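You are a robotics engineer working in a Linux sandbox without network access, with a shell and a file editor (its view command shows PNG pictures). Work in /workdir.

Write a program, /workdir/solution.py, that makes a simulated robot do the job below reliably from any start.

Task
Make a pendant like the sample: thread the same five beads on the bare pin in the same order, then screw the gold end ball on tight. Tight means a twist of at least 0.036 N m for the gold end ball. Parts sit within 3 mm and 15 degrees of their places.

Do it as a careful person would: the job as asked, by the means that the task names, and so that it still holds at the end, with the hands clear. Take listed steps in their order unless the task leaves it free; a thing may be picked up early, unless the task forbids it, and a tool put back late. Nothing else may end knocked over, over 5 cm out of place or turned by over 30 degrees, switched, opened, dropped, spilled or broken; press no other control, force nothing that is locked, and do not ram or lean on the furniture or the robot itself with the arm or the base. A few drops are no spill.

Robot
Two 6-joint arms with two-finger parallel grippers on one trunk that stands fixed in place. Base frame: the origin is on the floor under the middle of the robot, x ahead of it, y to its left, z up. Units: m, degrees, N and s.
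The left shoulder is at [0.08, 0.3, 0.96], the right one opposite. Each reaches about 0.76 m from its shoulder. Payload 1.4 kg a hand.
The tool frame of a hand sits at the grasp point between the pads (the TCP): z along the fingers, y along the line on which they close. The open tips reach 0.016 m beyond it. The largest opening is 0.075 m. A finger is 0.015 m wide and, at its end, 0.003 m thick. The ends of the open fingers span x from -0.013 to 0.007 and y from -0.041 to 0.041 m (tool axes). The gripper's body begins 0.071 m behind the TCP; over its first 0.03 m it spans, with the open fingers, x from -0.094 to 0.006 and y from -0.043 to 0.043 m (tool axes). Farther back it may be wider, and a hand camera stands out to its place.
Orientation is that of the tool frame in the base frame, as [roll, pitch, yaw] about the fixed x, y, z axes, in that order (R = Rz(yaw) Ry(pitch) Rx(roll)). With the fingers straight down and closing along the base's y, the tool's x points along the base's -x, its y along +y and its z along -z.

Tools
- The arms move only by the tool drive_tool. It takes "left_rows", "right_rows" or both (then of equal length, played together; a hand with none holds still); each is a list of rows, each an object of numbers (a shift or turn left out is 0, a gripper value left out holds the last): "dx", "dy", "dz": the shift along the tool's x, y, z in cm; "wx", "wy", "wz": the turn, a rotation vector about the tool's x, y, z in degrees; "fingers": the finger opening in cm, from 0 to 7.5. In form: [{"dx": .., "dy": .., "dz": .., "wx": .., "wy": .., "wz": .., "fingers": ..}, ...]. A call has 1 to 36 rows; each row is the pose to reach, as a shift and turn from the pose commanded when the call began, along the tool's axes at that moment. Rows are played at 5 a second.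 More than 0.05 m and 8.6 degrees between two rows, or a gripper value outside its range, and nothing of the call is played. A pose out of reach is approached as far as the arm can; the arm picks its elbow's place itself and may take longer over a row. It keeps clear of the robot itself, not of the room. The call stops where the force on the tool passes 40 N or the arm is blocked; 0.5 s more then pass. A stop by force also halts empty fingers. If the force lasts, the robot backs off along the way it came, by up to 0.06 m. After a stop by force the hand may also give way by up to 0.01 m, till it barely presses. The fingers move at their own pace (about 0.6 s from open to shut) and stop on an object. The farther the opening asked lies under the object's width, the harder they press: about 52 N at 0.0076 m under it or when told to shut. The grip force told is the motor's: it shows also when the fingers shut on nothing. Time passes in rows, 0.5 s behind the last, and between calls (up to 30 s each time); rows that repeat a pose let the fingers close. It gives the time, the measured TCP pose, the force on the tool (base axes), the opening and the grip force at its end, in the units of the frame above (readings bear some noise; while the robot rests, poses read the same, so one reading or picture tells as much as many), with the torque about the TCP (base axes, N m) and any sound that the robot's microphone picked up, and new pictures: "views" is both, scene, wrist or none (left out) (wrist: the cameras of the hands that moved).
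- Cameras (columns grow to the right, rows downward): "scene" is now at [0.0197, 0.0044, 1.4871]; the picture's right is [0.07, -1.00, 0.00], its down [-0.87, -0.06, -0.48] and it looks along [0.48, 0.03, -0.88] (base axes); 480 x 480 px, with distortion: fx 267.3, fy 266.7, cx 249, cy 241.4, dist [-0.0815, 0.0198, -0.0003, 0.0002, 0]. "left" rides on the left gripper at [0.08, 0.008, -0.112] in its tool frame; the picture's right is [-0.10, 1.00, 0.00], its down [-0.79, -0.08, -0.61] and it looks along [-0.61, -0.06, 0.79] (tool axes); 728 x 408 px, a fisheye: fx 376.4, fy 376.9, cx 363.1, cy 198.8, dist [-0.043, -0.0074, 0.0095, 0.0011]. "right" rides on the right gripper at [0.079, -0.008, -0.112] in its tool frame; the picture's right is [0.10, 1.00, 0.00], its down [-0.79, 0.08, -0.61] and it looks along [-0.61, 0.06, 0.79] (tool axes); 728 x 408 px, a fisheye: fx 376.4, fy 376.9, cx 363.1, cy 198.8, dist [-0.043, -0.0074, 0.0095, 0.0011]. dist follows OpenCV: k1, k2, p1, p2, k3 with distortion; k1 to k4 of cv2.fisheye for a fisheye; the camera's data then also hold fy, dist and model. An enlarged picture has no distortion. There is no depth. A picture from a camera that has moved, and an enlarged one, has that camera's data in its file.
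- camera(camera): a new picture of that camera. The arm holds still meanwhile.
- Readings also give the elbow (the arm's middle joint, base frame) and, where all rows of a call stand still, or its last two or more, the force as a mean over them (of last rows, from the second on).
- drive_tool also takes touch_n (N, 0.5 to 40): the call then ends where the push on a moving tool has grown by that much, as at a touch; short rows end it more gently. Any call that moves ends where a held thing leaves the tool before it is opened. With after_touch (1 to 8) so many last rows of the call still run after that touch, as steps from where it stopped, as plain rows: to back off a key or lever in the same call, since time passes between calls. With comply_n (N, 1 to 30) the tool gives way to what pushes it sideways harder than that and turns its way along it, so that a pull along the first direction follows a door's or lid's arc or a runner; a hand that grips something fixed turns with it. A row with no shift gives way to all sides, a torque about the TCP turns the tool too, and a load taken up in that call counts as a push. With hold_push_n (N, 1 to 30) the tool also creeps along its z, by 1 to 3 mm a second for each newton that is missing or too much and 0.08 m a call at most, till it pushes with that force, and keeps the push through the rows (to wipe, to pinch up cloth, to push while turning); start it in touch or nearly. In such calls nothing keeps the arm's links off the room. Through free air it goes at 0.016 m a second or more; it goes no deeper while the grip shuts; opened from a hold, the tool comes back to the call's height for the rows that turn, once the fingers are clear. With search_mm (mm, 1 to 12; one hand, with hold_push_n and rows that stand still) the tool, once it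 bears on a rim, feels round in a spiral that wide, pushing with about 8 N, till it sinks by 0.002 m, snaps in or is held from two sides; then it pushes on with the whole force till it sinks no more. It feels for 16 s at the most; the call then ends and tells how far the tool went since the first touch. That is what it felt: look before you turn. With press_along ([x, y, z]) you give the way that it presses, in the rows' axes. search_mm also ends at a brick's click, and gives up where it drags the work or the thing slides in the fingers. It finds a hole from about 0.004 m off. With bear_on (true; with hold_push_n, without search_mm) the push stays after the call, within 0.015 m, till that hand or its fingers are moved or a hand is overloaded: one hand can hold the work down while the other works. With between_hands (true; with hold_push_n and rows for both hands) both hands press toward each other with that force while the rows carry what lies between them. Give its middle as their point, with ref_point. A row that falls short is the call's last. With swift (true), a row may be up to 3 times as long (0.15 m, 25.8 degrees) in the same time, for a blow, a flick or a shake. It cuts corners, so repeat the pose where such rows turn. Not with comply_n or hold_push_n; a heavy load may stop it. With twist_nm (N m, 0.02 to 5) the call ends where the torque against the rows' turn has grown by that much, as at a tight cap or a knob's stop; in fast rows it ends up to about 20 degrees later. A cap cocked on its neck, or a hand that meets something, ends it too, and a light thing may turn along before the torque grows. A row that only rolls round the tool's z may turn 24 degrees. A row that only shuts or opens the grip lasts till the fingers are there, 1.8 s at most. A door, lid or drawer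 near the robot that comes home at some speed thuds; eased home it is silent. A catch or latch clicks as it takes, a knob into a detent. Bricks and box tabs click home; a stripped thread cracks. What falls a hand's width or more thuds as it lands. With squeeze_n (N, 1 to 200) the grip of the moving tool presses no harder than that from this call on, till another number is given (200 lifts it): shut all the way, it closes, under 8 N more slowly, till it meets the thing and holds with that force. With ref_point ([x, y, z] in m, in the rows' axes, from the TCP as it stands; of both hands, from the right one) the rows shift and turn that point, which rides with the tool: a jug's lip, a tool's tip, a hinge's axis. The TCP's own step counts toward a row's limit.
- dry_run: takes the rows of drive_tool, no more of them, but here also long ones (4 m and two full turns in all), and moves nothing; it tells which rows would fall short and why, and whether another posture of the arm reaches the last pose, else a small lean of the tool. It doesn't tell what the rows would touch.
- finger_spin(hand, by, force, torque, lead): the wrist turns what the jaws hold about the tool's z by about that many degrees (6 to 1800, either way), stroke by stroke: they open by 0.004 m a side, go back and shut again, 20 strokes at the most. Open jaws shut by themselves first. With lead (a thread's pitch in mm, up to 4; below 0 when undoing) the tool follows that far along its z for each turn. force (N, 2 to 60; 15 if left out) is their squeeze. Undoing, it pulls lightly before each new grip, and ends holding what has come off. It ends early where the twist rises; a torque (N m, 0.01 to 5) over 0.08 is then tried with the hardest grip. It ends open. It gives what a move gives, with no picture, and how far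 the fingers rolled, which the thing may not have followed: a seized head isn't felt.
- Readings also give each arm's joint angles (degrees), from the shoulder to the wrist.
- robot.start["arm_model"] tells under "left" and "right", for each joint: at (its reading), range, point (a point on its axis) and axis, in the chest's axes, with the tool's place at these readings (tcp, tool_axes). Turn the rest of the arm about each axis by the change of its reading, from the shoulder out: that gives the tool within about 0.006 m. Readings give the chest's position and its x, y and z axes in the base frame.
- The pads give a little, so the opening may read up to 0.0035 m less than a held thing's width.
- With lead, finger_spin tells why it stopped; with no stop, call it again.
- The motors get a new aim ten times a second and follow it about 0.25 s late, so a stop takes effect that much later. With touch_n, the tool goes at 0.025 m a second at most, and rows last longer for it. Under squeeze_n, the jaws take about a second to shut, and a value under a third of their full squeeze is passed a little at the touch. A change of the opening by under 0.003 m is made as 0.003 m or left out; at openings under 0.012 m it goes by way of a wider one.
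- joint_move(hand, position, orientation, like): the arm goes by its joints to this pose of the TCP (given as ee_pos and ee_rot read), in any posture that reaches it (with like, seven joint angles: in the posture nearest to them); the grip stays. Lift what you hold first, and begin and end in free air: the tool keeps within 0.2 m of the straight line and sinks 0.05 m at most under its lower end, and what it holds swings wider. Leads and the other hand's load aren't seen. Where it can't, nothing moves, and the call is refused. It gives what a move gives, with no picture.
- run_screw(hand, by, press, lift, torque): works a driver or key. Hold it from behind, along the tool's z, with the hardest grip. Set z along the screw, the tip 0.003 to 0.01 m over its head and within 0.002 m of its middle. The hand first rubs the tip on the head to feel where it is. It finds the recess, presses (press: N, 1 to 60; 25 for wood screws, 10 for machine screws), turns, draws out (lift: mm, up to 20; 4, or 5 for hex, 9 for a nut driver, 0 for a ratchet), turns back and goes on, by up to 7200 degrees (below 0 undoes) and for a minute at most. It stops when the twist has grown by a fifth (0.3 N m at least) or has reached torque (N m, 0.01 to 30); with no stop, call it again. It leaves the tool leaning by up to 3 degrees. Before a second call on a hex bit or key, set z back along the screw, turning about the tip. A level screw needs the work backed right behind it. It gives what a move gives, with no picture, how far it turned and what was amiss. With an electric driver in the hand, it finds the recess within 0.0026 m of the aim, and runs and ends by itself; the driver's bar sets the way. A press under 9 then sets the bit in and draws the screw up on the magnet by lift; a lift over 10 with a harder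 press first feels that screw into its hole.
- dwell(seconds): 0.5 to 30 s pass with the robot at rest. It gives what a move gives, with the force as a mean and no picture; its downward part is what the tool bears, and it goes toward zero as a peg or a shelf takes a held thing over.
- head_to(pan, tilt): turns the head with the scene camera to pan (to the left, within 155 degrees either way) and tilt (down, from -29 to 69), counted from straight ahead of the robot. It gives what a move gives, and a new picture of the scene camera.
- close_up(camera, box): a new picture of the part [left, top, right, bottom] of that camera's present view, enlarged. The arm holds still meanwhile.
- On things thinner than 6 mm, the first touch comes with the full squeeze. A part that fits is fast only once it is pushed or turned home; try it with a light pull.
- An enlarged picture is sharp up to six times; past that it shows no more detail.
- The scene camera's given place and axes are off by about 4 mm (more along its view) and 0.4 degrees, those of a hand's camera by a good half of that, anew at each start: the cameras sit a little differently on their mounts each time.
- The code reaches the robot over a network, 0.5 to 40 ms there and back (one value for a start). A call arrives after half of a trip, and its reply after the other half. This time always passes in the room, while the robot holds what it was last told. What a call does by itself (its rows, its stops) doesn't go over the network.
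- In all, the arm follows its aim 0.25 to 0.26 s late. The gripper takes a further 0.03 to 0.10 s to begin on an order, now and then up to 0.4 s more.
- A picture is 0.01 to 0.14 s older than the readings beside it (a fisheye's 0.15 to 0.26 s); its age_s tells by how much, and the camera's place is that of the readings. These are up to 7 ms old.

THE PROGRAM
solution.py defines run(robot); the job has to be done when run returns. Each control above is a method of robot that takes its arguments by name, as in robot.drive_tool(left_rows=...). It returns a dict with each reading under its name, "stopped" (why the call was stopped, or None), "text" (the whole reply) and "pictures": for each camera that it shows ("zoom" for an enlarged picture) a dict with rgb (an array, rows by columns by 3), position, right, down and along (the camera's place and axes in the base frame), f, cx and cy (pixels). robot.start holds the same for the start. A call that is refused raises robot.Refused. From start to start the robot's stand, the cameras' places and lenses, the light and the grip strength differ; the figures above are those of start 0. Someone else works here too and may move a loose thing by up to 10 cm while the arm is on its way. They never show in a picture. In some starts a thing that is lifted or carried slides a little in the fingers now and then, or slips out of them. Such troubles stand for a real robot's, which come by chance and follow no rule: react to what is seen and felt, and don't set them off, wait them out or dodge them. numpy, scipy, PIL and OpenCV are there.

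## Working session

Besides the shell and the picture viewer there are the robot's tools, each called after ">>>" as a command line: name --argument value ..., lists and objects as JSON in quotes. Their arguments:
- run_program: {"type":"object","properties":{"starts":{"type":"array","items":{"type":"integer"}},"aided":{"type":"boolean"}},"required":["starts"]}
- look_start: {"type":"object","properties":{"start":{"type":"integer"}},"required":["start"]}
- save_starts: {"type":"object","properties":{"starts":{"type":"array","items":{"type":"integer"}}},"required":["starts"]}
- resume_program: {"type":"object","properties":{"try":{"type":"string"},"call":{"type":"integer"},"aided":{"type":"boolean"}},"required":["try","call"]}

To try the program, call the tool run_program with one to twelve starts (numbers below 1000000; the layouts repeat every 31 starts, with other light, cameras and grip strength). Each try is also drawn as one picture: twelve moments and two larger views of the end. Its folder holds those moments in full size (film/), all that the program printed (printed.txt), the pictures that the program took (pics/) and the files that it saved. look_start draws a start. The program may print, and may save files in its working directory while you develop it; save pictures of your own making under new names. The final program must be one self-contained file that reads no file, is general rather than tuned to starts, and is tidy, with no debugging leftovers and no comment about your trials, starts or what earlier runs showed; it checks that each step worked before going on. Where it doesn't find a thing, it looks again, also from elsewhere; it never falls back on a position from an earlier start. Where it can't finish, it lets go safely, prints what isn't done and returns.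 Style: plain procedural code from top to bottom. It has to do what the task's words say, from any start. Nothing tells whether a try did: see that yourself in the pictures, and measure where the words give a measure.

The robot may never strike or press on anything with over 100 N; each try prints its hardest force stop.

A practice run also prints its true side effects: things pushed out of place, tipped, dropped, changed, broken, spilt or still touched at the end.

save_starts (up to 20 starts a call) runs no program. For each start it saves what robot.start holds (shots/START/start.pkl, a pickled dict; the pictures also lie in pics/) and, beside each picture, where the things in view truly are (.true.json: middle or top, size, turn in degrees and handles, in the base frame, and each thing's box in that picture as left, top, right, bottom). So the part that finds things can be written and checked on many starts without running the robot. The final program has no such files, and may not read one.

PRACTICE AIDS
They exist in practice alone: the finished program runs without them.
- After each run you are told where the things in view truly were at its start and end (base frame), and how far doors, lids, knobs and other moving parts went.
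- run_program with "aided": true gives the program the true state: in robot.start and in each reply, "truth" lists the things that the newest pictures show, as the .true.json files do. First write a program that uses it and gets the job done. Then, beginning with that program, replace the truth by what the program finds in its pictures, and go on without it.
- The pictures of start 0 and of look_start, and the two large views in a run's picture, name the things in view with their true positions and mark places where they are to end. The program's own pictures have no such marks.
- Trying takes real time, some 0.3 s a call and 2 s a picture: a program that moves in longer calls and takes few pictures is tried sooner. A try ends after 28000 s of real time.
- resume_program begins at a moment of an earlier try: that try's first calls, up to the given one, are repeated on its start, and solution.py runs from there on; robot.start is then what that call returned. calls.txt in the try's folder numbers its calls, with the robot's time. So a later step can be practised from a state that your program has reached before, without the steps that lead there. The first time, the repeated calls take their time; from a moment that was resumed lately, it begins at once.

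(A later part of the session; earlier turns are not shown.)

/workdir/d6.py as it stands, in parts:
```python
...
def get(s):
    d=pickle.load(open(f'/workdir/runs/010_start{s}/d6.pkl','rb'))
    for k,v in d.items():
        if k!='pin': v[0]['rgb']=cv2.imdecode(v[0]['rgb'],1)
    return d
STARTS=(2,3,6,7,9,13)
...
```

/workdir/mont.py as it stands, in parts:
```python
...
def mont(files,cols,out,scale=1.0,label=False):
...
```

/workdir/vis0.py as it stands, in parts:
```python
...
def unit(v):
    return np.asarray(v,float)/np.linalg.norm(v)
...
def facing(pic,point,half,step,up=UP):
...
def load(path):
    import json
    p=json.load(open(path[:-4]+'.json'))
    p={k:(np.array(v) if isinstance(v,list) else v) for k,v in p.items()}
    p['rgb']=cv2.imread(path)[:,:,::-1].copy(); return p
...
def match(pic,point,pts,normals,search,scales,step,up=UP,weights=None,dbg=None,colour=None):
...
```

```bash
cd /workdir && cat vis0.py && cat e6.py && cat tips1.py && cat mont.py && cat d6.py
```

```text
import numpy as np, cv2
UP=np.array([0.,0,1])
def unit(v):
    return np.asarray(v,float)/np.linalg.norm(v)
def project(pic,points):
    d=np.asarray(points,float)-pic['position']
    z=np.maximum(d@pic['along'],1e-6)
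    a,b=d@pic['right']/z,d@pic['down']/z
    r2=a*a+b*b; s=1
    if pic.get('model')=='radial':
        k=pic['dist']; s=1+k[0]*r2+k[1]*r2**2
    if pic.get('model')=='fisheye':
        k=pic['dist']; r=np.sqrt(r2)+1e-9; t=np.arctan(r)
        s=t*(1+k[0]*t**2+k[1]*t**4+k[2]*t**6+k[3]*t**8)/r
    return np.stack([pic['cx']+pic['f']*a*s,pic['cy']+pic.get('fy',pic['f'])*b*s],-1)
def facing(pic,point,half,step,up=UP):
    ray=unit(point-pic['position']); ex=unit(np.cross(ray,up)); ey=np.cross(ray,ex)
    n=int(round(half/step)); g=np.arange(-n,n+1)*step
    uv=project(pic,point+g[None,:,None]*ex+g[:,None,None]*ey).astype(np.float32)
    rgb=pic['rgb'].astype(np.float32)
    shrink=step*pic['f']/np.linalg.norm(point-pic['position'])
    if shrink>1.3: rgb=cv2.GaussianBlur(rgb,(0,0),0.4*shrink)
    img=cv2.remap(rgb,uv[...,0],uv[...,1],cv2.INTER_CUBIC,borderMode=cv2.BORDER_REPLICATE)
    return img,ex,ey,n
def edge_field(img,sigma,soft):
    g=cv2.GaussianBlur(np.log(np.maximum(img,0)+20),(0,0),sigma)
    grey=g.mean(2,keepdims=True); g=np.concatenate([grey,2.0*(g-grey)],2)
    gx=cv2.Sobel(g,cv2.CV_32F,1,0)/8; gy=cv2.Sobel(g,cv2.CV_32F,0,1)/8
    xx,yy,xy=(gx*gx).sum(2),(gy*gy).sum(2),(gx*gy).sum(2)
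    norm=xx+yy+soft**2
    return (xx-yy)/norm,2*xy/norm,(xx,yy,xy)
def outline(shape,slope,count=72):
    a,c,top=shape
    t=np.linspace(-1,1,41)*np.arcsin(min(1,top/c)); r,z=a*np.cos(t),c*np.sin(t)
    ang=(np.arange(count)+0.5)*2*np.pi/count; nx,ny=np.cos(ang),np.sin(ang)
    s,k=slope,np.sqrt(1-slope**2)
    flat=np.sqrt(nx**2+(ny*s)**2)
    i=np.argmax(flat[:,None]*r+(ny*k)[:,None]*z,1)
    return np.c_[r[i]*nx/flat,r[i]*ny*s*s/flat+z[i]*k],np.c_[nx,ny]
def load(path):
    import json
    p=json.load(open(path[:-4]+'.json'))
    p={k:(np.array(v) if isinstance(v,list) else v) for k,v in p.items()}
    p['rgb']=cv2.imread(path)[:,:,::-1].copy(); return p
def pixel_ray(pic,u,v):
    return unit(pic['along']+(u-pic['cx'])/pic['f']*pic['right']+(v-pic['cy'])/pic['f']*pic['down'])
def edge_maps(img,sigma,soft,bins=24):
    g=cv2.GaussianBlur(np.log(np.maximum(img,0)+30),(0,0),sigma)
    grey=g.mean(2,keepdims=True); g=np.concatenate([grey,1.5*(g-grey)],2)
    gx=cv2.Sobel(g,cv2.CV_32F,1,0)*sigma/8; gy=cv2.Sobel(g,cv2.CV_32F,0,1)*sigma/8
    xx,yy,xy=(gx*gx).sum(2),(gy*gy).sum(2),(gx*gy).sum(2)
    level=cv2.GaussianBlur(xx+yy,(0,0),3*sigma)
    size=np.sqrt(xx+yy)+1e-6
    strength=size/(soft+np.sqrt(level)+0.5*size)
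    c2,s2=(xx-yy)/size**2,2*xy/size**2
    return [(strength*np.maximum(c2*np.cos(a)+s2*np.sin(a),0)**3).astype(np.float32) for a in np.arange(bins)*2*np.pi/bins]
def match(pic,point,pts,normals,search,scales,step,up=UP,weights=None,dbg=None,colour=None):
    reach=np.abs(pts).max()*max(scales)
    img,ex,ey,n=facing(pic,point,search+reach+4*step,step,up)
    pixel=np.linalg.norm(point-pic['position'])/pic['f']
    maps=edge_maps(img,max(1.0,0.9*pixel/step),0.006)
    which=np.round(np.arctan2(normals[:,1],normals[:,0])/np.pi*len(maps)).astype(int)%len(maps)
    m=int(round(search/step)); score=np.zeros((len(scales),2*m+1,2*m+1),np.float32)
    w=np.ones(len(pts)) if weights is None else weights
    for k,s in enumerate(scales):
        for q,b,wi in zip(pts*s/step+n,which,w):
            score[k]+=wi*cv2.getRectSubPix(maps[b],(2*m+1,2*m+1),(float(q[0]),float(q[1])))
    score/=w.sum()
    if colour is not None:
        score*=likeness(img,colour,0.003/step)[n-m:n+m+1,n-m:n+m+1]
    k,i,j=np.unravel_index(score.argmax(),score.shape)
    d=np.linalg.norm(point-pic['position'])
    seen=point+(j-m)*step*ex+(i-m)*step*ey
    if dbg is not None:
        o=np.clip(img,0,255).astype(np.uint8)[:,:,::-1].copy()
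        for q in pts*scales[k]/step+n+[j-m,i-m]: cv2.circle(o,tuple(np.round(q).astype(int)),0 if step>1e-4 else 1,(0,255,255),-1)
        cv2.putText(o,f'{score.max():.2f}',(2,14),0,0.5,(0,255,0)); dbg.append(o)
    return pic['position']+unit(seen-pic['position'])*d/scales[k],float(score.max())
def find_round(pic,point,shape,search,depth=0.12,up=UP,dbg=None,fine=0.00005,colour=None):
    for srch,dep,step,ns in [(search,depth,0.00025,9),(0.0007,0.03,fine,21)]:
        pts,nr=outline(shape,-unit(point-pic['position'])@up)
        point,score=match(pic,point,pts*0.001,nr,srch,1+np.linspace(-dep,dep,ns if depth else 1)*(depth>0),step,up,dbg=dbg if step<=fine else None,colour=colour if step>fine else None)
    return point,score
SHAPES={'green':(7.8,6.5,5.5),'pink':(7.8,6.5,5.5),'blue':(7.8,6.5,5.5),'black':(6.8,5.4,4.5),'red':(6.8,5.4,4.5),'white':(8.3,8.2,6.5),'silver':(7.2,5.4,4.5),'gold':(7,7.2,6.7)}

COLOURS={'black':(4.57,0.15,-0.01),'blue':(4.9,-0.04,0.47),'silver':(5.27,0.11,-0.05),'gold':(5.12,0.23,-0.31),'green':(4.84,-0.31,-0.26),'pink':(5.08,0.59,0.2),'red':(4.78,0.75,0),'white':(5.32,0.11,-0.02)}
def tones(img):
    L=np.log(np.maximum(img,0)+8)
    return np.stack([L.mean(-1),L[...,0]-L[...,1],L[...,2]-L[...,1]],-1)
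def likeness(img,colour,radius):
    t=tones(cv2.medianBlur(np.clip(img,0,255).astype(np.uint8),2*int(radius)+1).astype(np.float32))
    d=np.linalg.norm((t-colour)/[0.25,0.09,0.09],axis=-1)
    return (1/(1+(d/2.2)**4)).astype(np.float32)
def run(robot):
    note(robot.start)
    T={t['name']:np.array(t['centre']) for t in robot.start['truth']}
    pin=T['sample pendant']-[0.05,-0.135,0]; pin[2]=0
    for h in('left','right'):
        goto(robot,h,pose(h)[0]+[0,0,0.08],fingers=0.03)
        goto(robot,h,[0.33,0.36 if h=='left' else -0.40,0.98])
    out={'pin':pin}
    def keep(k,r,c):
        p=dict(r['pictures'][c]); p['rgb']=cv2.imencode('.png',p['rgb'])[1]; out[k]=(p,dict(S)); return p
    p=keep('scene',note(robot.head_to(pan=np.degrees(np.arctan2(pin[1],pin[0])),tilt=58)),'scene')
    for k,dy in (('tileL',0.1),('tileR',-0.1)):
        u,v=proj(p,pin+[0,dy,0.83])
        keep(k,robot.close_up(camera='scene',box=[int(u-42),int(v-42),int(u+42),int(v+42)]),'zoom')
    for h in('left','right'):
        home=pose(h)
        keep('tips'+h,robot.close_up(camera=h,box=[303,110,423,230]),'zoom')
        sg=1 if h=='left' else -1
        for i,(d,dy,tilt) in enumerate([((-0.075,0.07*sg,0.945),0,25),((-0.01,0,0.945),0,35)]):
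            P=pin+d
            goto(robot,h,P,ori(azim(h,P)+dy,tilt),fingers=0.075)
            p=keep(f'{h}{i}',note(robot.camera(camera=h)),h)
            keep(f'{h}{i}z',robot.close_up(camera=h,box=[180,0,548,230]),'zoom')
            if h=='right' and i==0:
                u,v=proj(p,pin+[0.05,-0.135,0.868])
                v=max(v,90); u=np.clip(u,90,630)
                keep('sample',robot.close_up(camera=h,box=[int(u-90),int(v-90),int(u+90),int(v+90)]),'zoom')
        goto(robot,h,*home)
    pickle.dump(out,open('d6.pkl','wb'))
from d6 import *
from vis0 import *
from scipy.spatial.transform import Rotation as Rot
np.set_printoptions(linewidth=200,suppress=True,precision=2)
TIP=np.array([0.005,0,0.016])
for s in STARTS:
  d=get(s)
  for h in('left','right'):
    pic,S=d['tips'+h]
    R=Rot.from_euler('xyz',S[h+'_ee_rot'],degrees=True).as_matrix(); p=np.array(S[h+'_ee_pos'])
    img,ex,ey,n=facing(pic,p+R@TIP,0.024,0.0001,up=-R[:,2])
    g=cv2.GaussianBlur(img[...,0],(0,0),1)
    t,_=cv2.threshold(g.astype(np.uint8),0,1,cv2.THRESH_OTSU)
    m=(g<t).astype(np.uint8); m[:n-110]=0
    cs=sorted(cv2.findContours(m,cv2.RETR_EXTERNAL,cv2.CHAIN_APPROX_NONE)[0],key=cv2.contourArea)[-2:]
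    cs=sorted(cs,key=lambda c:c[:,0,0].mean())
    ap=[(c[:,0][c[:,0,1]>=c[:,0,1].max()-2].mean(0)-n)/10 for c in cs]
    print(s,h,S[h+'_opening'],ap,'mid',(ap[0]+ap[1])/2,'sep',(ap[1]-ap[0]))
    if s==9:
        for c in cs: print('   ',((cv2.approxPolyDP(c,1.3,True)[:,0]-n)/10-(ap[0]+ap[1])/2).round(1).tolist())
import sys,cv2,numpy as np
def mont(files,cols,out,scale=1.0,label=False):
    ims=[cv2.imread(f) if isinstance(f,str) else f for f in files]
    ims=[cv2.resize(i,None,fx=scale,fy=scale,interpolation=cv2.INTER_AREA) if scale!=1 else i for i in ims]
    h=max(i.shape[0] for i in ims); w=max(i.shape[1] for i in ims)
    rows=(len(ims)+cols-1)//cols
    M=np.zeros((rows*h,cols*w,3),np.uint8)
    for k,i in enumerate(ims):
        M[k//cols*h:k//cols*h+i.shape[0],k%cols*w:k%cols*w+i.shape[1]]=i
        if isinstance(files[k],str): cv2.putText(M,files[k].split('/')[-1][:-4],(k%cols*w+3,k//cols*h+12),0,0.4,(0,255,255),1)
    cv2.imwrite(out,M)
if __name__=='__main__':
    mont(sys.argv[3:],int(sys.argv[1]),'/tmp/m.png',float(sys.argv[2]))
import pickle,cv2
def get(s):
    d=pickle.load(open(f'/workdir/runs/010_start{s}/d6.pkl','rb'))
    for k,v in d.items():
        if k!='pin': v[0]['rgb']=cv2.imdecode(v[0]['rgb'],1)
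    return d
STARTS=(2,3,6,7,9,13)
OFF={'black':(-45,65,823.5),'blue':(-45,110,824.5),'silver':(-50,-110,823.5),'gold':(-50,-155,826),'green':(30,110,824.5),'pink':(30,155,824.5),'red':(-50,-65,823.5),'white':(-45,155,825.5)}
```

View /workdir/start0/pics/000_scene.png

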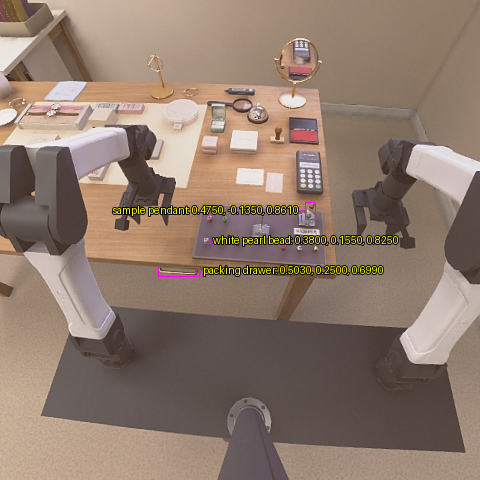

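```bash
cd /workdir && python3 - <<'E'
from d6 import *
from mont import mont
import numpy as np
d=get(9)
ims=[d[k][0]['rgb'][:,:,::-1].copy() for k in ['left1','right1','left1z','right0z']]
mont(ims,2,'/tmp/m.png',0.8)
import pickle
st=pickle.load(open('shots/0/start.pkl','rb'))
print(st.keys())
print(st['arm_model']['right'])
E
cat cal3.py | head -40; cat shots/0/pics/*scene.true.json | head -c 2500
```

```text
dict_keys(['stopped', 'text', 'time', 'left_ee_pos', 'left_ee_rot', 'left_wrist_force', 'left_moment', 'left_opening', 'left_finger_force', 'left_joint angles', 'left_elbow', 'right_ee_pos', 'right_ee_rot', 'right_wrist_force', 'right_moment', 'right_opening', 'right_finger_force', 'right_joint angles', 'right_elbow', 'chest position', 'chest axes', 'head pan, tilt', 'pictures', 'arm_model'])
{'at': [0.35, 26.79, 0.0, 93.3, 59.93, 90.43, -0.25], 'range': [[-148.0, 173.0], [-88.0, 118.0], [0.0, 0.0], [2.0, 175.0], [-88.0, 88.0], [2.0, 178.0], [-118.0, 118.0]], 'point': [[0.06, -0.3, -0.0409], [0.08, -0.2999, 0.0], [0.08, -0.2999, 0.0], [0.199, -0.2991, 0.2357], [0.4411, -0.2976, 0.1648], [0.4805, -0.2974, 0.0907], [0.441, -0.2979, 0.0555]], 'axis': [[0.0, 0.0, 1.0], [-0.0062, 1.0, 0.0], [0.0, 0.0, 0.0], [-0.0062, 1.0, 0.0], [-0.0062, 1.0, 0.0], [-1.0, -0.0062, 0.0004], [-0.0003, -0.0074, -1.0]], 'slides': [False, False, False, False, False, False, False], 'tcp': [0.397, -0.2994, -0.0755], 'tool_axes': [[-0.9999, -0.0105, 0.0004], [-0.0106, 0.9999, -0.0074], [-0.0003, -0.0074, -1.0]]}
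import pickle,sys
from vis0 import unit
from kin import *
np.set_printoptions(linewidth=200,suppress=True,precision=2)
obs=pickle.load(open('obs.pkl','rb'))
IDX=[0,1,3,4,5,6]
def axes(m,q):
    R=np.eye(3); t=np.zeros(3); A=[];C=[]
    for i in IDX:
        a=R@unit(m['axis'][i]); c=R@m['point'][i]+t; A.append(a);C.append(c+CH)
        r=Rot.from_rotvec(a*np.radians(q[i]-m['at'][i])).as_matrix(); R=r@R; t=r@(t-c)+c
    return np.array(A),np.array(C),R@m['tcp']+t+CH,R@np.array(m['tool_axes']).T
for mode in ('off','off+sag','off+sag+lash'):
  print(mode)
  for s in (1,5):
    am=pickle.load(open(f'shots/{s}/start.pkl','rb'))['arm_model']
    for h in('left','right'):
        O=[o for o in obs if o[0]==s and o[1]==h]
        pre=[]
        for o in O:
            S=o[4]; A,C,p,R=axes(am[h],S[h+'_joint angles'])
            Rr=Rot.from_euler('xyz',S[h+'_ee_rot'],degrees=True).as_matrix()
            com=[(C[2]+C[1])/2,(C[3]+C[2])/2,C[4],p-0.11*R[:,2]-0.04*R[:,0]]; ms=[1.2,1.0,0.5,0.8]; first=[1,2,4,5]
            tq=np.array([sum(A[j]@np.cross(c-C[j],[0,0,-9.8*m_]) for c,m_,f in zip(com,ms,first) if f>=j) for j in range(6)])
            pre.append((A,C,Rr,tq,np.linalg.norm(p-S[h+'_ee_pos'])))
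        def f(x,full=False):
            r=[];d=[]
            for o,(A,C,Rr,tq,_) in zip(O,pre):
                dq=x[:6].copy()
                if 'sag' in mode: dq+=x[12:18]*tq
                if 'lash' in mode: dq+=x[18:24]*np.tanh(tq/0.05)
                cam=o[5]+Rr@x[6:9]*0.001; v=Rot.from_rotvec(Rr@np.radians(x[9:12])).apply(o[6]-o[5])
                for j in range(5,-1,-1):
                    r_=Rot.from_rotvec(A[j]*np.radians(dq[j])); cam=C[j]+r_.apply(cam-C[j]); v=r_.apply(v)
                t=o[7]-cam; r.append((unit(v)-unit(t))*np.linalg.norm(t)*1000); d.append(np.linalg.norm(t)/np.linalg.norm(v))
            if full: return np.array(r),np.array(d)
            return np.r_[np.ravel(r),(np.array(d)-1.005)*30,x[:6]/6,x[6:9]/4,x[9:12]/0.6,x[12:]/4]
        r=least_squares(f,np.zeros(24),loss='soft_l1',f_scale=0.5)
        e,d=f(r.x,True); n=np.linalg.norm(e,axis=1)
        print(s,h,len(O),'off',r.x[:6],'cam',r.x[6:12],'sag',r.x[12:18],'lash',r.x[18:] if 'lash' in mode else '','res',np.percentile(n,[50,80,95]),'fk',round(max(p[4] for p in pre)*1000,1))
{"time_s": 0.0, "things": [{"name": "green glass bead", "centre": [0.455, 0.11, 0.824], "size": [0.016, 0.015, 0.011], "yaw": -90.0, "tilt": 0, "foot_top_z": [0.819, 0.83]}, {"name": "fluted silver bead", "centre": [0.375, -0.11, 0.823], "size": [0.015, 0.014, 0.009], "yaw": -90.0, "tilt": 0, "foot_top_z": [0.819, 0.828]}, {"name": "white pearl bead", "centre": [0.38, 0.155, 0.825], "size": [0.017, 0.016, 0.013], "yaw": -90.0, "tilt": 0, "foot_top_z": [0.819, 0.832], "box": [203, 237, 209, 243]}, {"name": "pink glass bead", "centre": [0.455, 0.155, 0.824], "size": [0.016, 0.015, 0.011], "yaw": -90.0, "tilt": 0, "foot_top_z": [0.819, 0.83]}, {"name": "black glass bead", "centre": [0.38, 0.065, 0.823], "size": [0.014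, 0.013, 0.009], "yaw": -90.0, "tilt": 0, "foot_top_z": [0.819, 0.828]}, {"name": "gold end ball", "centre": [0.375, -0.155, 0.826], "size": [0.014, 0.014, 0.014], "yaw": -90.0, "tilt": 0, "foot_top_z": [0.819, 0.832]}, {"name": "sample pendant", "centre": [0.475, -0.135, 0.861], "size": [0.017, 0.016, 0.084], "yaw": -90.0, "tilt": 0, "foot_top_z": [0.819, 0.903], "box": [305, 202, 315, 219]}, {"name": "blue glass bead", "centre": [0.38, 0.11, 0.824], "size": [0.016, 0.015, 0.011], "yaw": -90.0, "tilt": 0, "foot_top_z": [0.819, 0.83]}, {"name": "packing drawer", "centre": [0.503, 0.25, 0.699], "handles": [[0.316, 0.25, 0.714]], "moves": "slides", "axis": [-1.0, 0.0, 0.0], "now": 0.0, "shut_open": [0.0, 0.28], "box": [158, 267, 199, 276]}, {"name": "red glass bead", "centre": [0.375, -0.065, 0.823], "size": [0.014, 0.013, 0.009], "yaw": -90.0, "tilt": 0, "foot_top_z": [0.819, 0.828]}, {"name": "terminal enter key", "centre": [0.601, -0.174, 0.827], "handles": [[0.601, -0.174, 0.828]], "moves": "slides", "axis": [0.0, 0.0, -1.0], "now": -0.0, "shut_open": [0.0, 0.002]}, {"name": "terminal zero key", "centre": [0.601, -0.15, 0.827], "handles": [[0.601, -0.15, 0.828]], "moves": "slides", "axis": [0.0, 0.0, -1.0], "now": -0.0, "shut_open": [0.0, 0.002]}, {"name": "terminal nine key", "centre": [0.622, -0.174, 0.827], "handles": [[0.622, -0.174, 0.828]], "moves": "slides", "axis": [0.0, 0.0, -1.0], "now": -0.0, "shut_open": [0.0, 0.002]}, {"name": "terminal clear key", "centre": [0.601, -0.126, 0.827], "handles": [[0.601, -0.126, 0.828]], "moves": "slides", "axis": [0.0, 0.0, -1.0], "now": -0.0, "shut_open": [0.0, 0.002]}, {"name": "terminal eight key", "centre": [0.622, -0.15, 0.827], "handles": [[0.622, -0.15, 0.828]], "moves": "slides", "axis": [0.0
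```

View /tmp/m.png

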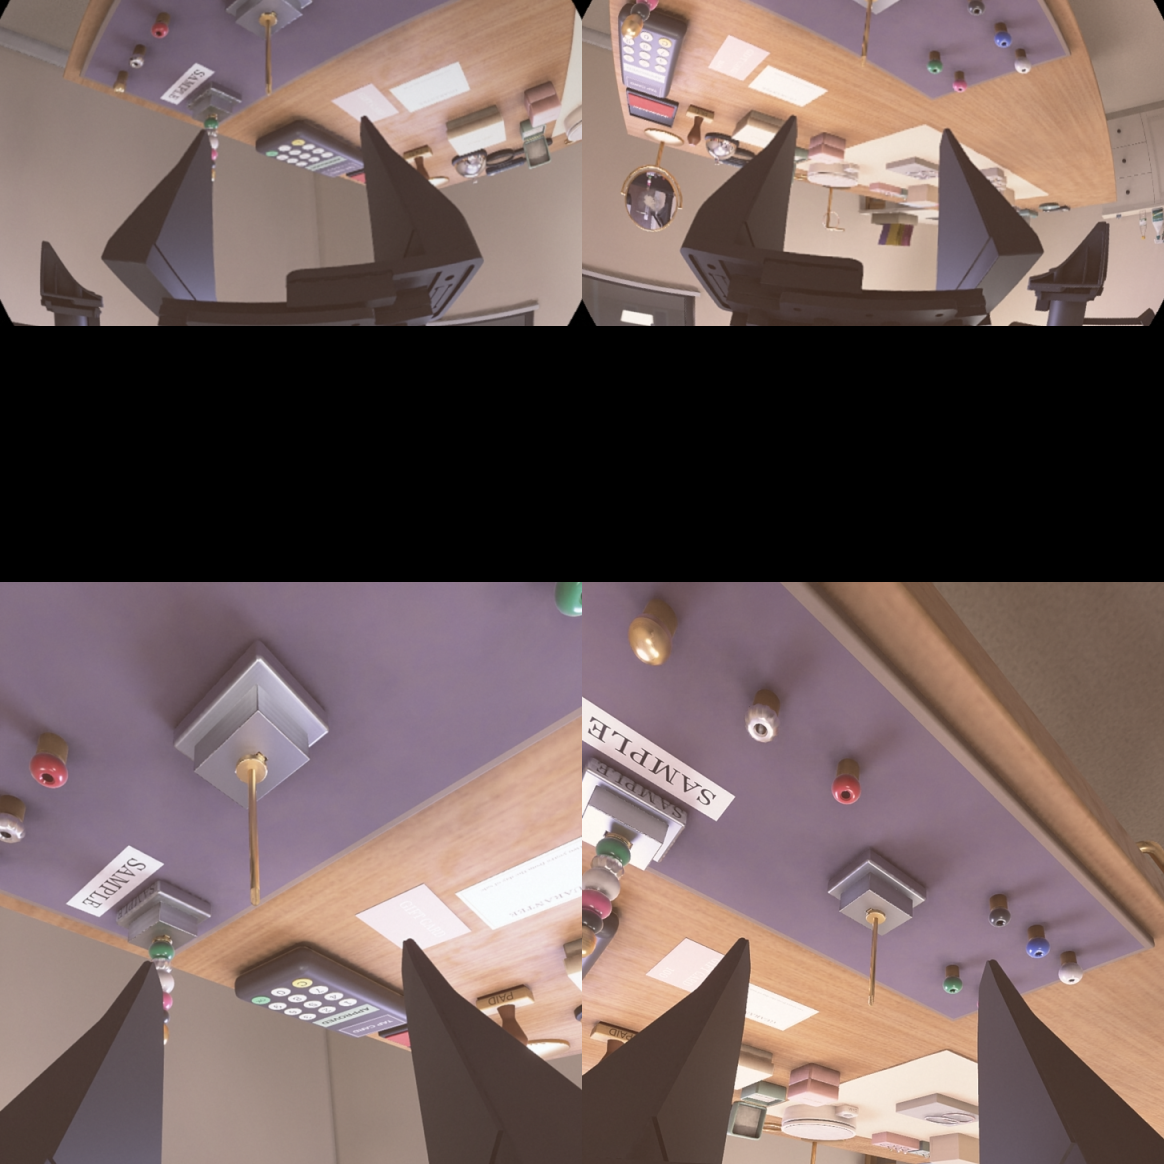

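```bash
cd /workdir && cat > vis1.py <<'E'
TIP=np.array([0.005,0,0.016])
FINGERS=[[(-6.6,-10.6),(-1.4,-0.8),(-0.5,-0.1),(1.6,-0.4),(1.9,-1.1),(2.9,-7.2),(3.2,-10.6)],
         [(-1.0,-12.8),(-1.7,-0.5),(-0.4,0.1),(0.5,0.1),(1.4,-0.6),(6.9,-10.4)]]
def polyline(corners,spacing=0.3):
    pts,nr=[],[]
    for a,b in zip(np.array(corners[:-1],float),np.array(corners[1:],float)):
        n=max(2,int(np.linalg.norm(b-a)/spacing))
        pts+=[a+(b-a)*(i+0.5)/n for i in range(n)]; nr+=[unit([b[1]-a[1],a[0]-b[0]])]*n
    return np.array(pts)*0.001,np.array(nr)
def find_tips(pic,p,R,opening,side,dbg=None):
    found=[]; scores=[]
    ex=unit(np.cross(unit(p+R@TIP-pic['position']),-R[:,2]))
    for corners,way in zip(FINGERS,(-1,1)):
        pts,nr=polyline(np.array(corners)*[side,1])
        at=p+R@TIP+way*side*ex*(opening/2+0.0017)
        for search,step in((0.009,0.0002),(0.0006,0.00005)):
            at,score=match(pic,at,pts,nr,search,[1],step,-R[:,2],dbg=dbg if step>1e-4 else None)
        found.append(at); scores.append(score)
    return np.array(found),scores
E
cat > t_tips.py <<'E'
from d6 import *
exec(open('vis0.py').read()); exec(open('vis1.py').read())
from scipy.spatial.transform import Rotation as Rot
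from mont import mont
np.set_printoptions(linewidth=200,suppress=True,precision=2)
dbg=[]
for s in STARTS:
  d=get(s)
  for h in('left','right'):
    pic,S=d['tips'+h]
    R=Rot.from_euler('xyz',S[h+'_ee_rot'],degrees=True).as_matrix(); p=np.array(S[h+'_ee_pos'])
    f,sc=find_tips(pic,p,R,S[h+'_opening'],1 if h=='right' else -1,dbg)
    t=(f-p)@R*1000
    print(s,h,S[h+'_opening'],t.mean(0),t[1]-t[0],np.linalg.norm(t[1]-t[0]).round(2),np.array(sc))
mont(dbg,8,'/tmp/m.png',0.6)
E
python3 t_tips.py
```

```text
2 left 0.0305 [ 4.62  0.48 15.81] [ 8.26 32.14  6.58] 33.83 [0.3  0.35]
2 right 0.0305 [ 3.61 -0.41 15.3 ] [ -1.88 -32.74   1.19] 32.82 [0.13 0.37]
3 left 0.0305 [ 0.63  0.6  13.45] [ 5.71 32.28  5.35] 33.22 [0.24 0.36]
3 right 0.0301 [ 1.54  1.36 13.9 ] [ -5.45 -32.74  -1.26] 33.21 [0.14 0.38]
6 left 0.0296 [ 2.43  1.95 14.59] [ 7.05 31.79  5.88] 33.09 [0.29 0.35]
6 right 0.0304 [ 4.16 -0.13 15.61] [ -0.75 -32.44   1.14] 32.47 [0.17 0.35]
7 left 0.0295 [ 1.06 -0.77 13.6 ] [ 5.17 31.58  5.61] 32.49 [0.21 0.37]
7 right 0.0305 [ 3.1   1.15 14.74] [  6.69 -33.8    5.87] 34.96 [0.24 0.33]
9 left 0.03 [ 0.51 -2.13 13.08] [ 2.68 33.21  4.55] 33.62 [0.16 0.33]
9 right 0.0297 [ 1.55 -0.25 13.91] [  6.   -31.92   5.42] 32.93 [0.28 0.34]
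13 left 0.0296 [ 4.75  0.51 15.88] [ 6.7  31.75  5.9 ] 32.98 [0.23 0.37]
13 right 0.0302 [ 5.99  0.23 16.43] [  7.78 -34.11   6.77] 35.64 [0.19 0.36]
```

View /tmp/m.png

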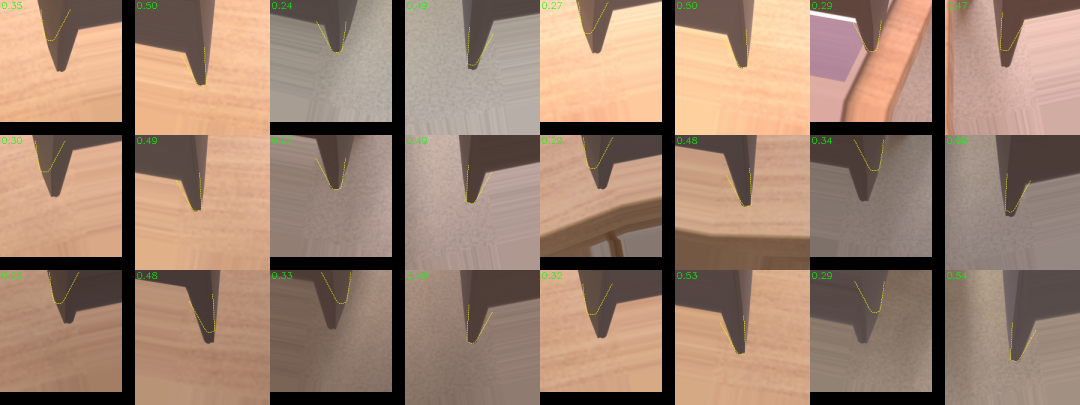

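```bash
cd /workdir && cat > t_tips2.py <<'E'
from d6 import *
exec(open('vis0.py').read()); exec(open('vis1.py').read())
from scipy.spatial.transform import Rotation as Rot
from mont import mont
np.set_printoptions(linewidth=200,suppress=True,precision=2)
ims=[]
for s,h in ((2,'left'),(7,'left'),(3,'left'),(9,'right'),(2,'right')):
    d=get(s)
    pic,S=d['tips'+h]
    R=Rot.from_euler('xyz',S[h+'_ee_rot'],degrees=True).as_matrix(); p=np.array(S[h+'_ee_pos'])
    for y in (-1,1):
        img,ex,ey,n=facing(pic,p+R@(TIP+[0,y*0.0165,0]),0.012,0.00005,up=-R[:,2])
        g=cv2.GaussianBlur(img[...,0],(0,0),1)
        t=(g[n-100,n]+np.median(g[-60:]))/2
        t=(np.percentile(g[n-110:n-90,n-50:n+50],20)+np.median(g[-60:]))/2
        m=(g<t).astype(np.uint8)
        c=max(cv2.findContours(m,cv2.RETR_EXTERNAL,cv2.CHAIN_APPROX_NONE)[0],key=cv2.contourArea)
        ap=c[:,0][c[:,0,1]>=c[:,0,1].max()-4].mean(0)
        P=((cv2.approxPolyDP(c,2.5,True)[:,0]-ap)/20).round(1)
        print(s,h,y,(ap-n)/20,P.tolist())
        o=np.clip(img,0,255).astype(np.uint8)[:,:,::-1].copy(); cv2.drawContours(o,[c],0,(0,255,0)); ims.append(o)
mont(ims[:2]+ims[6:8],4,'/tmp/m.png',0.55)
E
python3 t_tips2.py
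```

```text
2 left -1 [0.65 4.73] [[11.4, -16.7], [-5.9, -16.7], [-4.0, -8.1], [-1.1, -0.0], [-0.1, -0.2], [0.2, 0.1], [0.7, 0.1], [1.5, -0.4], [1.7, -0.7], [6.2, -14.0], [11.4, -14.9]]
2 left 1 [-0.95  4.68] [[-11.0, -16.7], [-11.0, -12.1], [-5.0, -10.9], [-1.2, -0.7], [-0.8, -0.2], [0.0, 0.1], [0.4, 0.1], [0.8, -0.3], [1.6, -0.2], [3.0, -8.6], [3.8, -16.7]]
7 left -1 [ 0.7 -0.8] [[-1.1, -0.0], [-0.1, -0.1], [0.6, 0.1], [1.7, -0.7], [4.1, -8.4], [11.3, -9.8], [11.3, -11.2], [-4.2, -11.2], [-4.1, -10.9], [-3.8, -11.2], [-3.7, -10.9], [-4.0, -10.8], [-4.3, -10.4], [-3.9, -10.7], [-3.8, -10.1], [-3.5, -10.0], [-3.5, -10.3], [-3.3, -10.3], [-3.3, -10.0], [-3.7, -9.8], [-3.9, -9.9], [-3.6, -9.5], [-3.7, -9.3], [-3.4, -9.4], [-3.5, -9.1], [-3.2, -9.1], [-3.4, -8.6], [-3.3, -8.5], [-3.1, -8.8], [-3.0, -8.3], [-3.3, -8.3], [-2.8, -8.1], [-3.0, -7.8], [-2.8, -7.8], [-2.4, -6.8], [-2.8, -6.4], [-2.1, -6.6], [-2.0, -6.5], [-2.3, -6.4], [-2.1, -6.1], [-2.2, -5.9], [-2.0, -6.0], [-1.7, -5.7], [-2.2, -5.6], [-2.0, -5.5], [-1.3, -5.6], [-1.4, -5.2], [-1.1, -5.1], [-1.3, -4.8], [-1.1, -4.5], [-1.4, -4.2], [-1.1, -4.3]]
7 left 1 [ 1.2  -0.33] [[-4.9, -11.7], [-1.2, -0.8], [-0.6, -0.1], [0.4, 0.1], [0.9, -0.3], [1.7, -0.3], [2.0, -6.6], [1.7, -11.7]]
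3 left -1 [-0.78 -1.3 ] [[-4.8, -10.7], [-4.0, -7.6], [-1.2, -0.2], [-0.8, 0.0], [-0.2, -0.2], [0.3, 0.1], [1.2, -0.2], [1.8, -0.8], [4.7, -10.7]]
3 left 1 [-0.45 -1.32] [[-4.7, -10.7], [-1.2, -0.7], [-0.8, -0.2], [0.0, 0.1], [0.4, 0.1], [0.8, -0.3], [1.7, -0.3], [3.0, -10.7]]
9 right -1 [0.05 0.77] [[9.4, -12.8], [-3.3, -12.8], [-2.9, -8.5], [-1.7, -0.3], [-0.8, -0.3], [-0.3, 0.1], [0.2, 0.0], [0.9, -0.4], [1.3, -0.9], [5.0, -11.9]]
9 right 1 [0.12 0.6 ] [[-5.5, -12.6], [-1.7, -0.6], [-0.6, 0.1], [-0.1, 0.0], [0.1, -0.2], [1.1, 0.0], [3.8, -7.4], [5.0, -12.6]]
2 right -1 [ 0.42 -1.12] [[4.8, -10.9], [-2.8, -10.9], [-1.7, -0.3], [-0.8, -0.3], [-0.4, 0.1], [0.0, 0.1], [0.8, -0.2], [1.3, -0.8]]
2 right 1 [ 0.81 -1.15] [[-12.8, -10.8], [-4.3, -9.0], [-1.8, -0.9], [-1.4, -0.3], [-0.6, 0.1], [0.1, -0.1], [1.0, 0.1], [1.2, -0.2], [4.3, -7.7], [5.1, -10.8]]
```

View /tmp/m.png

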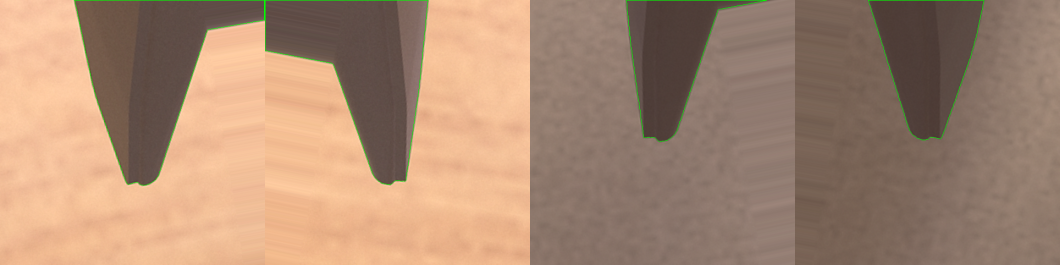

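```bash
cd /workdir && cat > vis1.py <<'E'
TIP=np.array([0.005,0,0.016])
FINGERS={-1:[(-2.75,-7.6),(0,0),(1.0,-0.15),(1.8,0.1),(2.8,-0.7),(5.05,-7.6)],
         1:[(-5.4,-7.6),(-2.85,-0.5),(-1.6,0.35),(-0.8,0),(0,0),(1.1,-7.6)]}
def polyline(corners,spacing=0.2):
    pts,nr=[],[]
    for a,b in zip(np.array(corners[:-1],float),np.array(corners[1:],float)):
        n=max(2,int(np.linalg.norm(b-a)/spacing))
        pts+=[a+(b-a)*(i+0.5)/n for i in range(n)]; nr+=[unit([b[1]-a[1],a[0]-b[0]])]*n
    return np.array(pts)*0.001,np.array(nr)
def find_tips(pic,p,R,opening,side,dbg=None):
    found=[]; scores=[]
    for way,corners in FINGERS.items():
        pts,nr=polyline(np.array(corners)*[side,1])
        at=p+R@(TIP+[0,way*side*opening/2,0])
        for search,step in((0.010,0.00015),(0.0005,0.00004)):
            at,score=match(pic,at,pts,nr,search,[1],step,-R[:,2],dbg=dbg if step>1e-4 else None,weights=1/(1-pts[:,1]/0.002))
        found.append(at); scores.append(score)
    return np.array(found),scores
E
sed -i "s/S\[h+'_opening'\],1 if h=='right' else -1/0.03,1 if h=='left' else -1/; s/8,'\/tmp\/m.png',0.6/8,'\/tmp\/m.png',0.5/" t_tips.py; python3 t_tips.py
```

```text
2 left 0.0305 [ 8.94  0.23 18.27] [ 0.03 30.04 -0.04] 30.04 [0.7  0.62]
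2 right 0.0305 [ 3.74 -0.29 15.28] [  0.12 -30.37   0.03] 30.37 [0.66 0.58]
3 left 0.0305 [ 3.66  0.24 15.2 ] [ 0.12 30.47  0.04] 30.47 [0.74 0.61]
3 right 0.0301 [ 3.43  1.7  15.01] [ -0.27 -29.73   0.23] 29.73 [0.65 0.62]
6 left 0.0296 [ 6.04  1.65 16.69] [ 0.34 30.01 -0.19] 30.01 [0.69 0.58]
6 right 0.0304 [ 3.83 -0.   15.31] [  0.15 -30.11   0.09] 30.11 [0.68 0.62]
7 left 0.0295 [ 4.46 -1.14 15.6 ] [-0.08 30.    0.22] 30.0 [0.64 0.56]
7 right 0.0305 [ 7.8   1.66 17.43] [ -0.28 -31.5    0.31] 31.5 [0.6 0.5]
9 left 0.03 [ 4.95 -2.72 15.67] [-0.1  31.48  0.71] 31.49 [0.44 0.51]
9 right 0.0297 [ 5.35  0.13 16.2 ] [  0.11 -29.96   0.09] 29.96 [0.66 0.59]
13 left 0.0296 [ 8.25  0.22 17.87] [ 0.07 30.1  -0.  ] 30.1 [0.66 0.56]
13 right 0.0302 [10.32  0.7  18.82] [ -0.1  -32.38   0.27] 32.38 [0.44 0.48]
```

View /tmp/m.png

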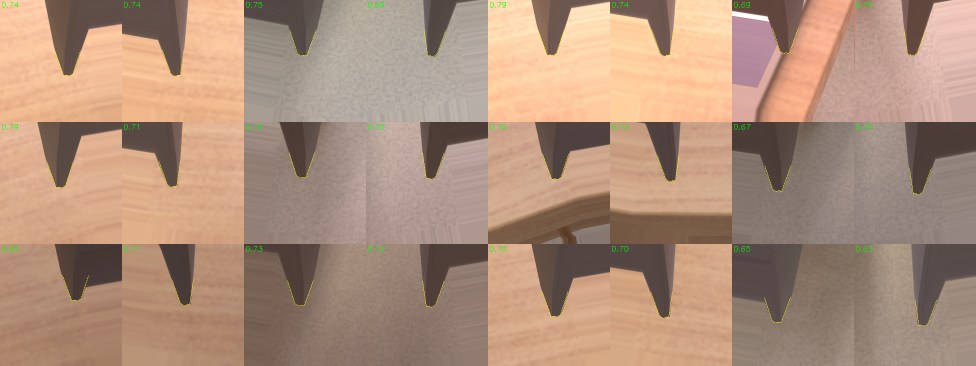

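```bash
cd /workdir && cat > t_tips3.py <<'E'
from d6 import *
exec(open('vis0.py').read()); exec(open('vis1.py').read())
from scipy.spatial.transform import Rotation as Rot
from mont import mont
np.set_printoptions(linewidth=200,suppress=True,precision=2)
dbg=[]
for s in STARTS:
  d=get(s)
  for h in('left','right'):
    out=[]
    for k,o in (('tips'+h,0.03),(h+'0z',0.075),(h+'1z',0.075)):
        pic,S=d[k]
        R=Rot.from_euler('xyz',S[h+'_ee_rot'],degrees=True).as_matrix(); p=np.array(S[h+'_ee_pos'])
        f,sc=find_tips(pic,p,R,o,1 if h=='left' else -1,dbg)
        t=(f-p)@R*1000
        out+=[t.mean(0).round(1),round(np.linalg.norm(t[1]-t[0])/o/1000,3),S[h+'_opening']]
    print(s,h,*out,round(pic['f']),((pic['position']-p)@R*1000).round(1))
E
python3 t_tips3.py
```

```text
2 left [ 8.9  0.2 18.3] 1.001 0.0305 [ 8.4  0.3 18.2] 0.982 0.0749 [ 8.1 -0.1 18. ] 0.978 0.0749 590 [  79.6    6.6 -110.2]
2 right [ 3.7 -0.3 15.3] 1.012 0.0305 [ 4.6 -0.8 15.9] 0.99 0.0749 [ 4.5 -0.9 15.8] 0.993 0.0749 590 [  79.4  -10.3 -111.9]
3 left [ 3.7  0.2 15.2] 1.016 0.0305 [ 3.5  1.2 15.3] 0.989 0.0748 [ 2.4  2.4 14.4] 1.013 0.0748 590 [  79.2    8.5 -111.5]
3 right [ 3.4  1.7 15. ] 0.991 0.0301 [ 3.3  1.1 15.3] 0.967 0.0743 [ 2.5  0.3 14.7] 0.983 0.0743 590 [  77.9   -7.4 -110.8]
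6 left [ 6.   1.7 16.7] 1.0 0.0296 [ 6.3  2.  16.8] 1.007 0.075 [ 5.9  1.9 16.6] 1.005 0.075 590 [  79.1    8.6 -111.4]
6 right [ 3.8 -0.  15.3] 1.004 0.0304 [ 3.3 -1.1 15.3] 0.976 0.075 [ 3.1 -0.8 15.2] 0.975 0.075 590 [  78.2   -6.9 -111.3]
7 left [ 4.5 -1.1 15.6] 1.0 0.0295 [ 4.9 -1.7 15.8] 1.005 0.0749 [ 4.9 -1.3 15.8] 1.006 0.0749 590 [  79.8    8.8 -111.6]
7 right [ 7.8  1.7 17.4] 1.05 0.0305 [ 6.9  1.2 16.8] 1.02 0.0749 [ 5.8 -0.1 16. ] 1.044 0.0749 590 [  78.8   -6.3 -111.6]
9 left [ 5.  -2.7 15.7] 1.05 0.03 [ 4.8 -3.  15.3] 1.036 0.075 [ 4.7 -3.  15.1] 1.041 0.075 590 [  80.4    8.2 -112.3]
9 right [ 5.4  0.1 16.2] 0.999 0.0297 [ 4.5  0.5 15.7] 0.996 0.0748 [ 3.1 -0.2 14.7] 1.013 0.0748 590 [  79.8   -6.3 -112.4]
13 left [ 8.3  0.2 17.9] 1.003 0.0296 [ 8.  -0.8 17.6] 1.007 0.0751 [ 8.  -0.6 17.5] 1.013 0.0751 590 [  80.4    7.6 -112.3]
13 right [10.3  0.7 18.8] 1.079 0.0302 [ 9.9  1.5 18. ] 1.057 0.0742 [ 9.7  1.2 17.9] 1.06 0.0742 590 [  81.1   -7.6 -112.8]
```

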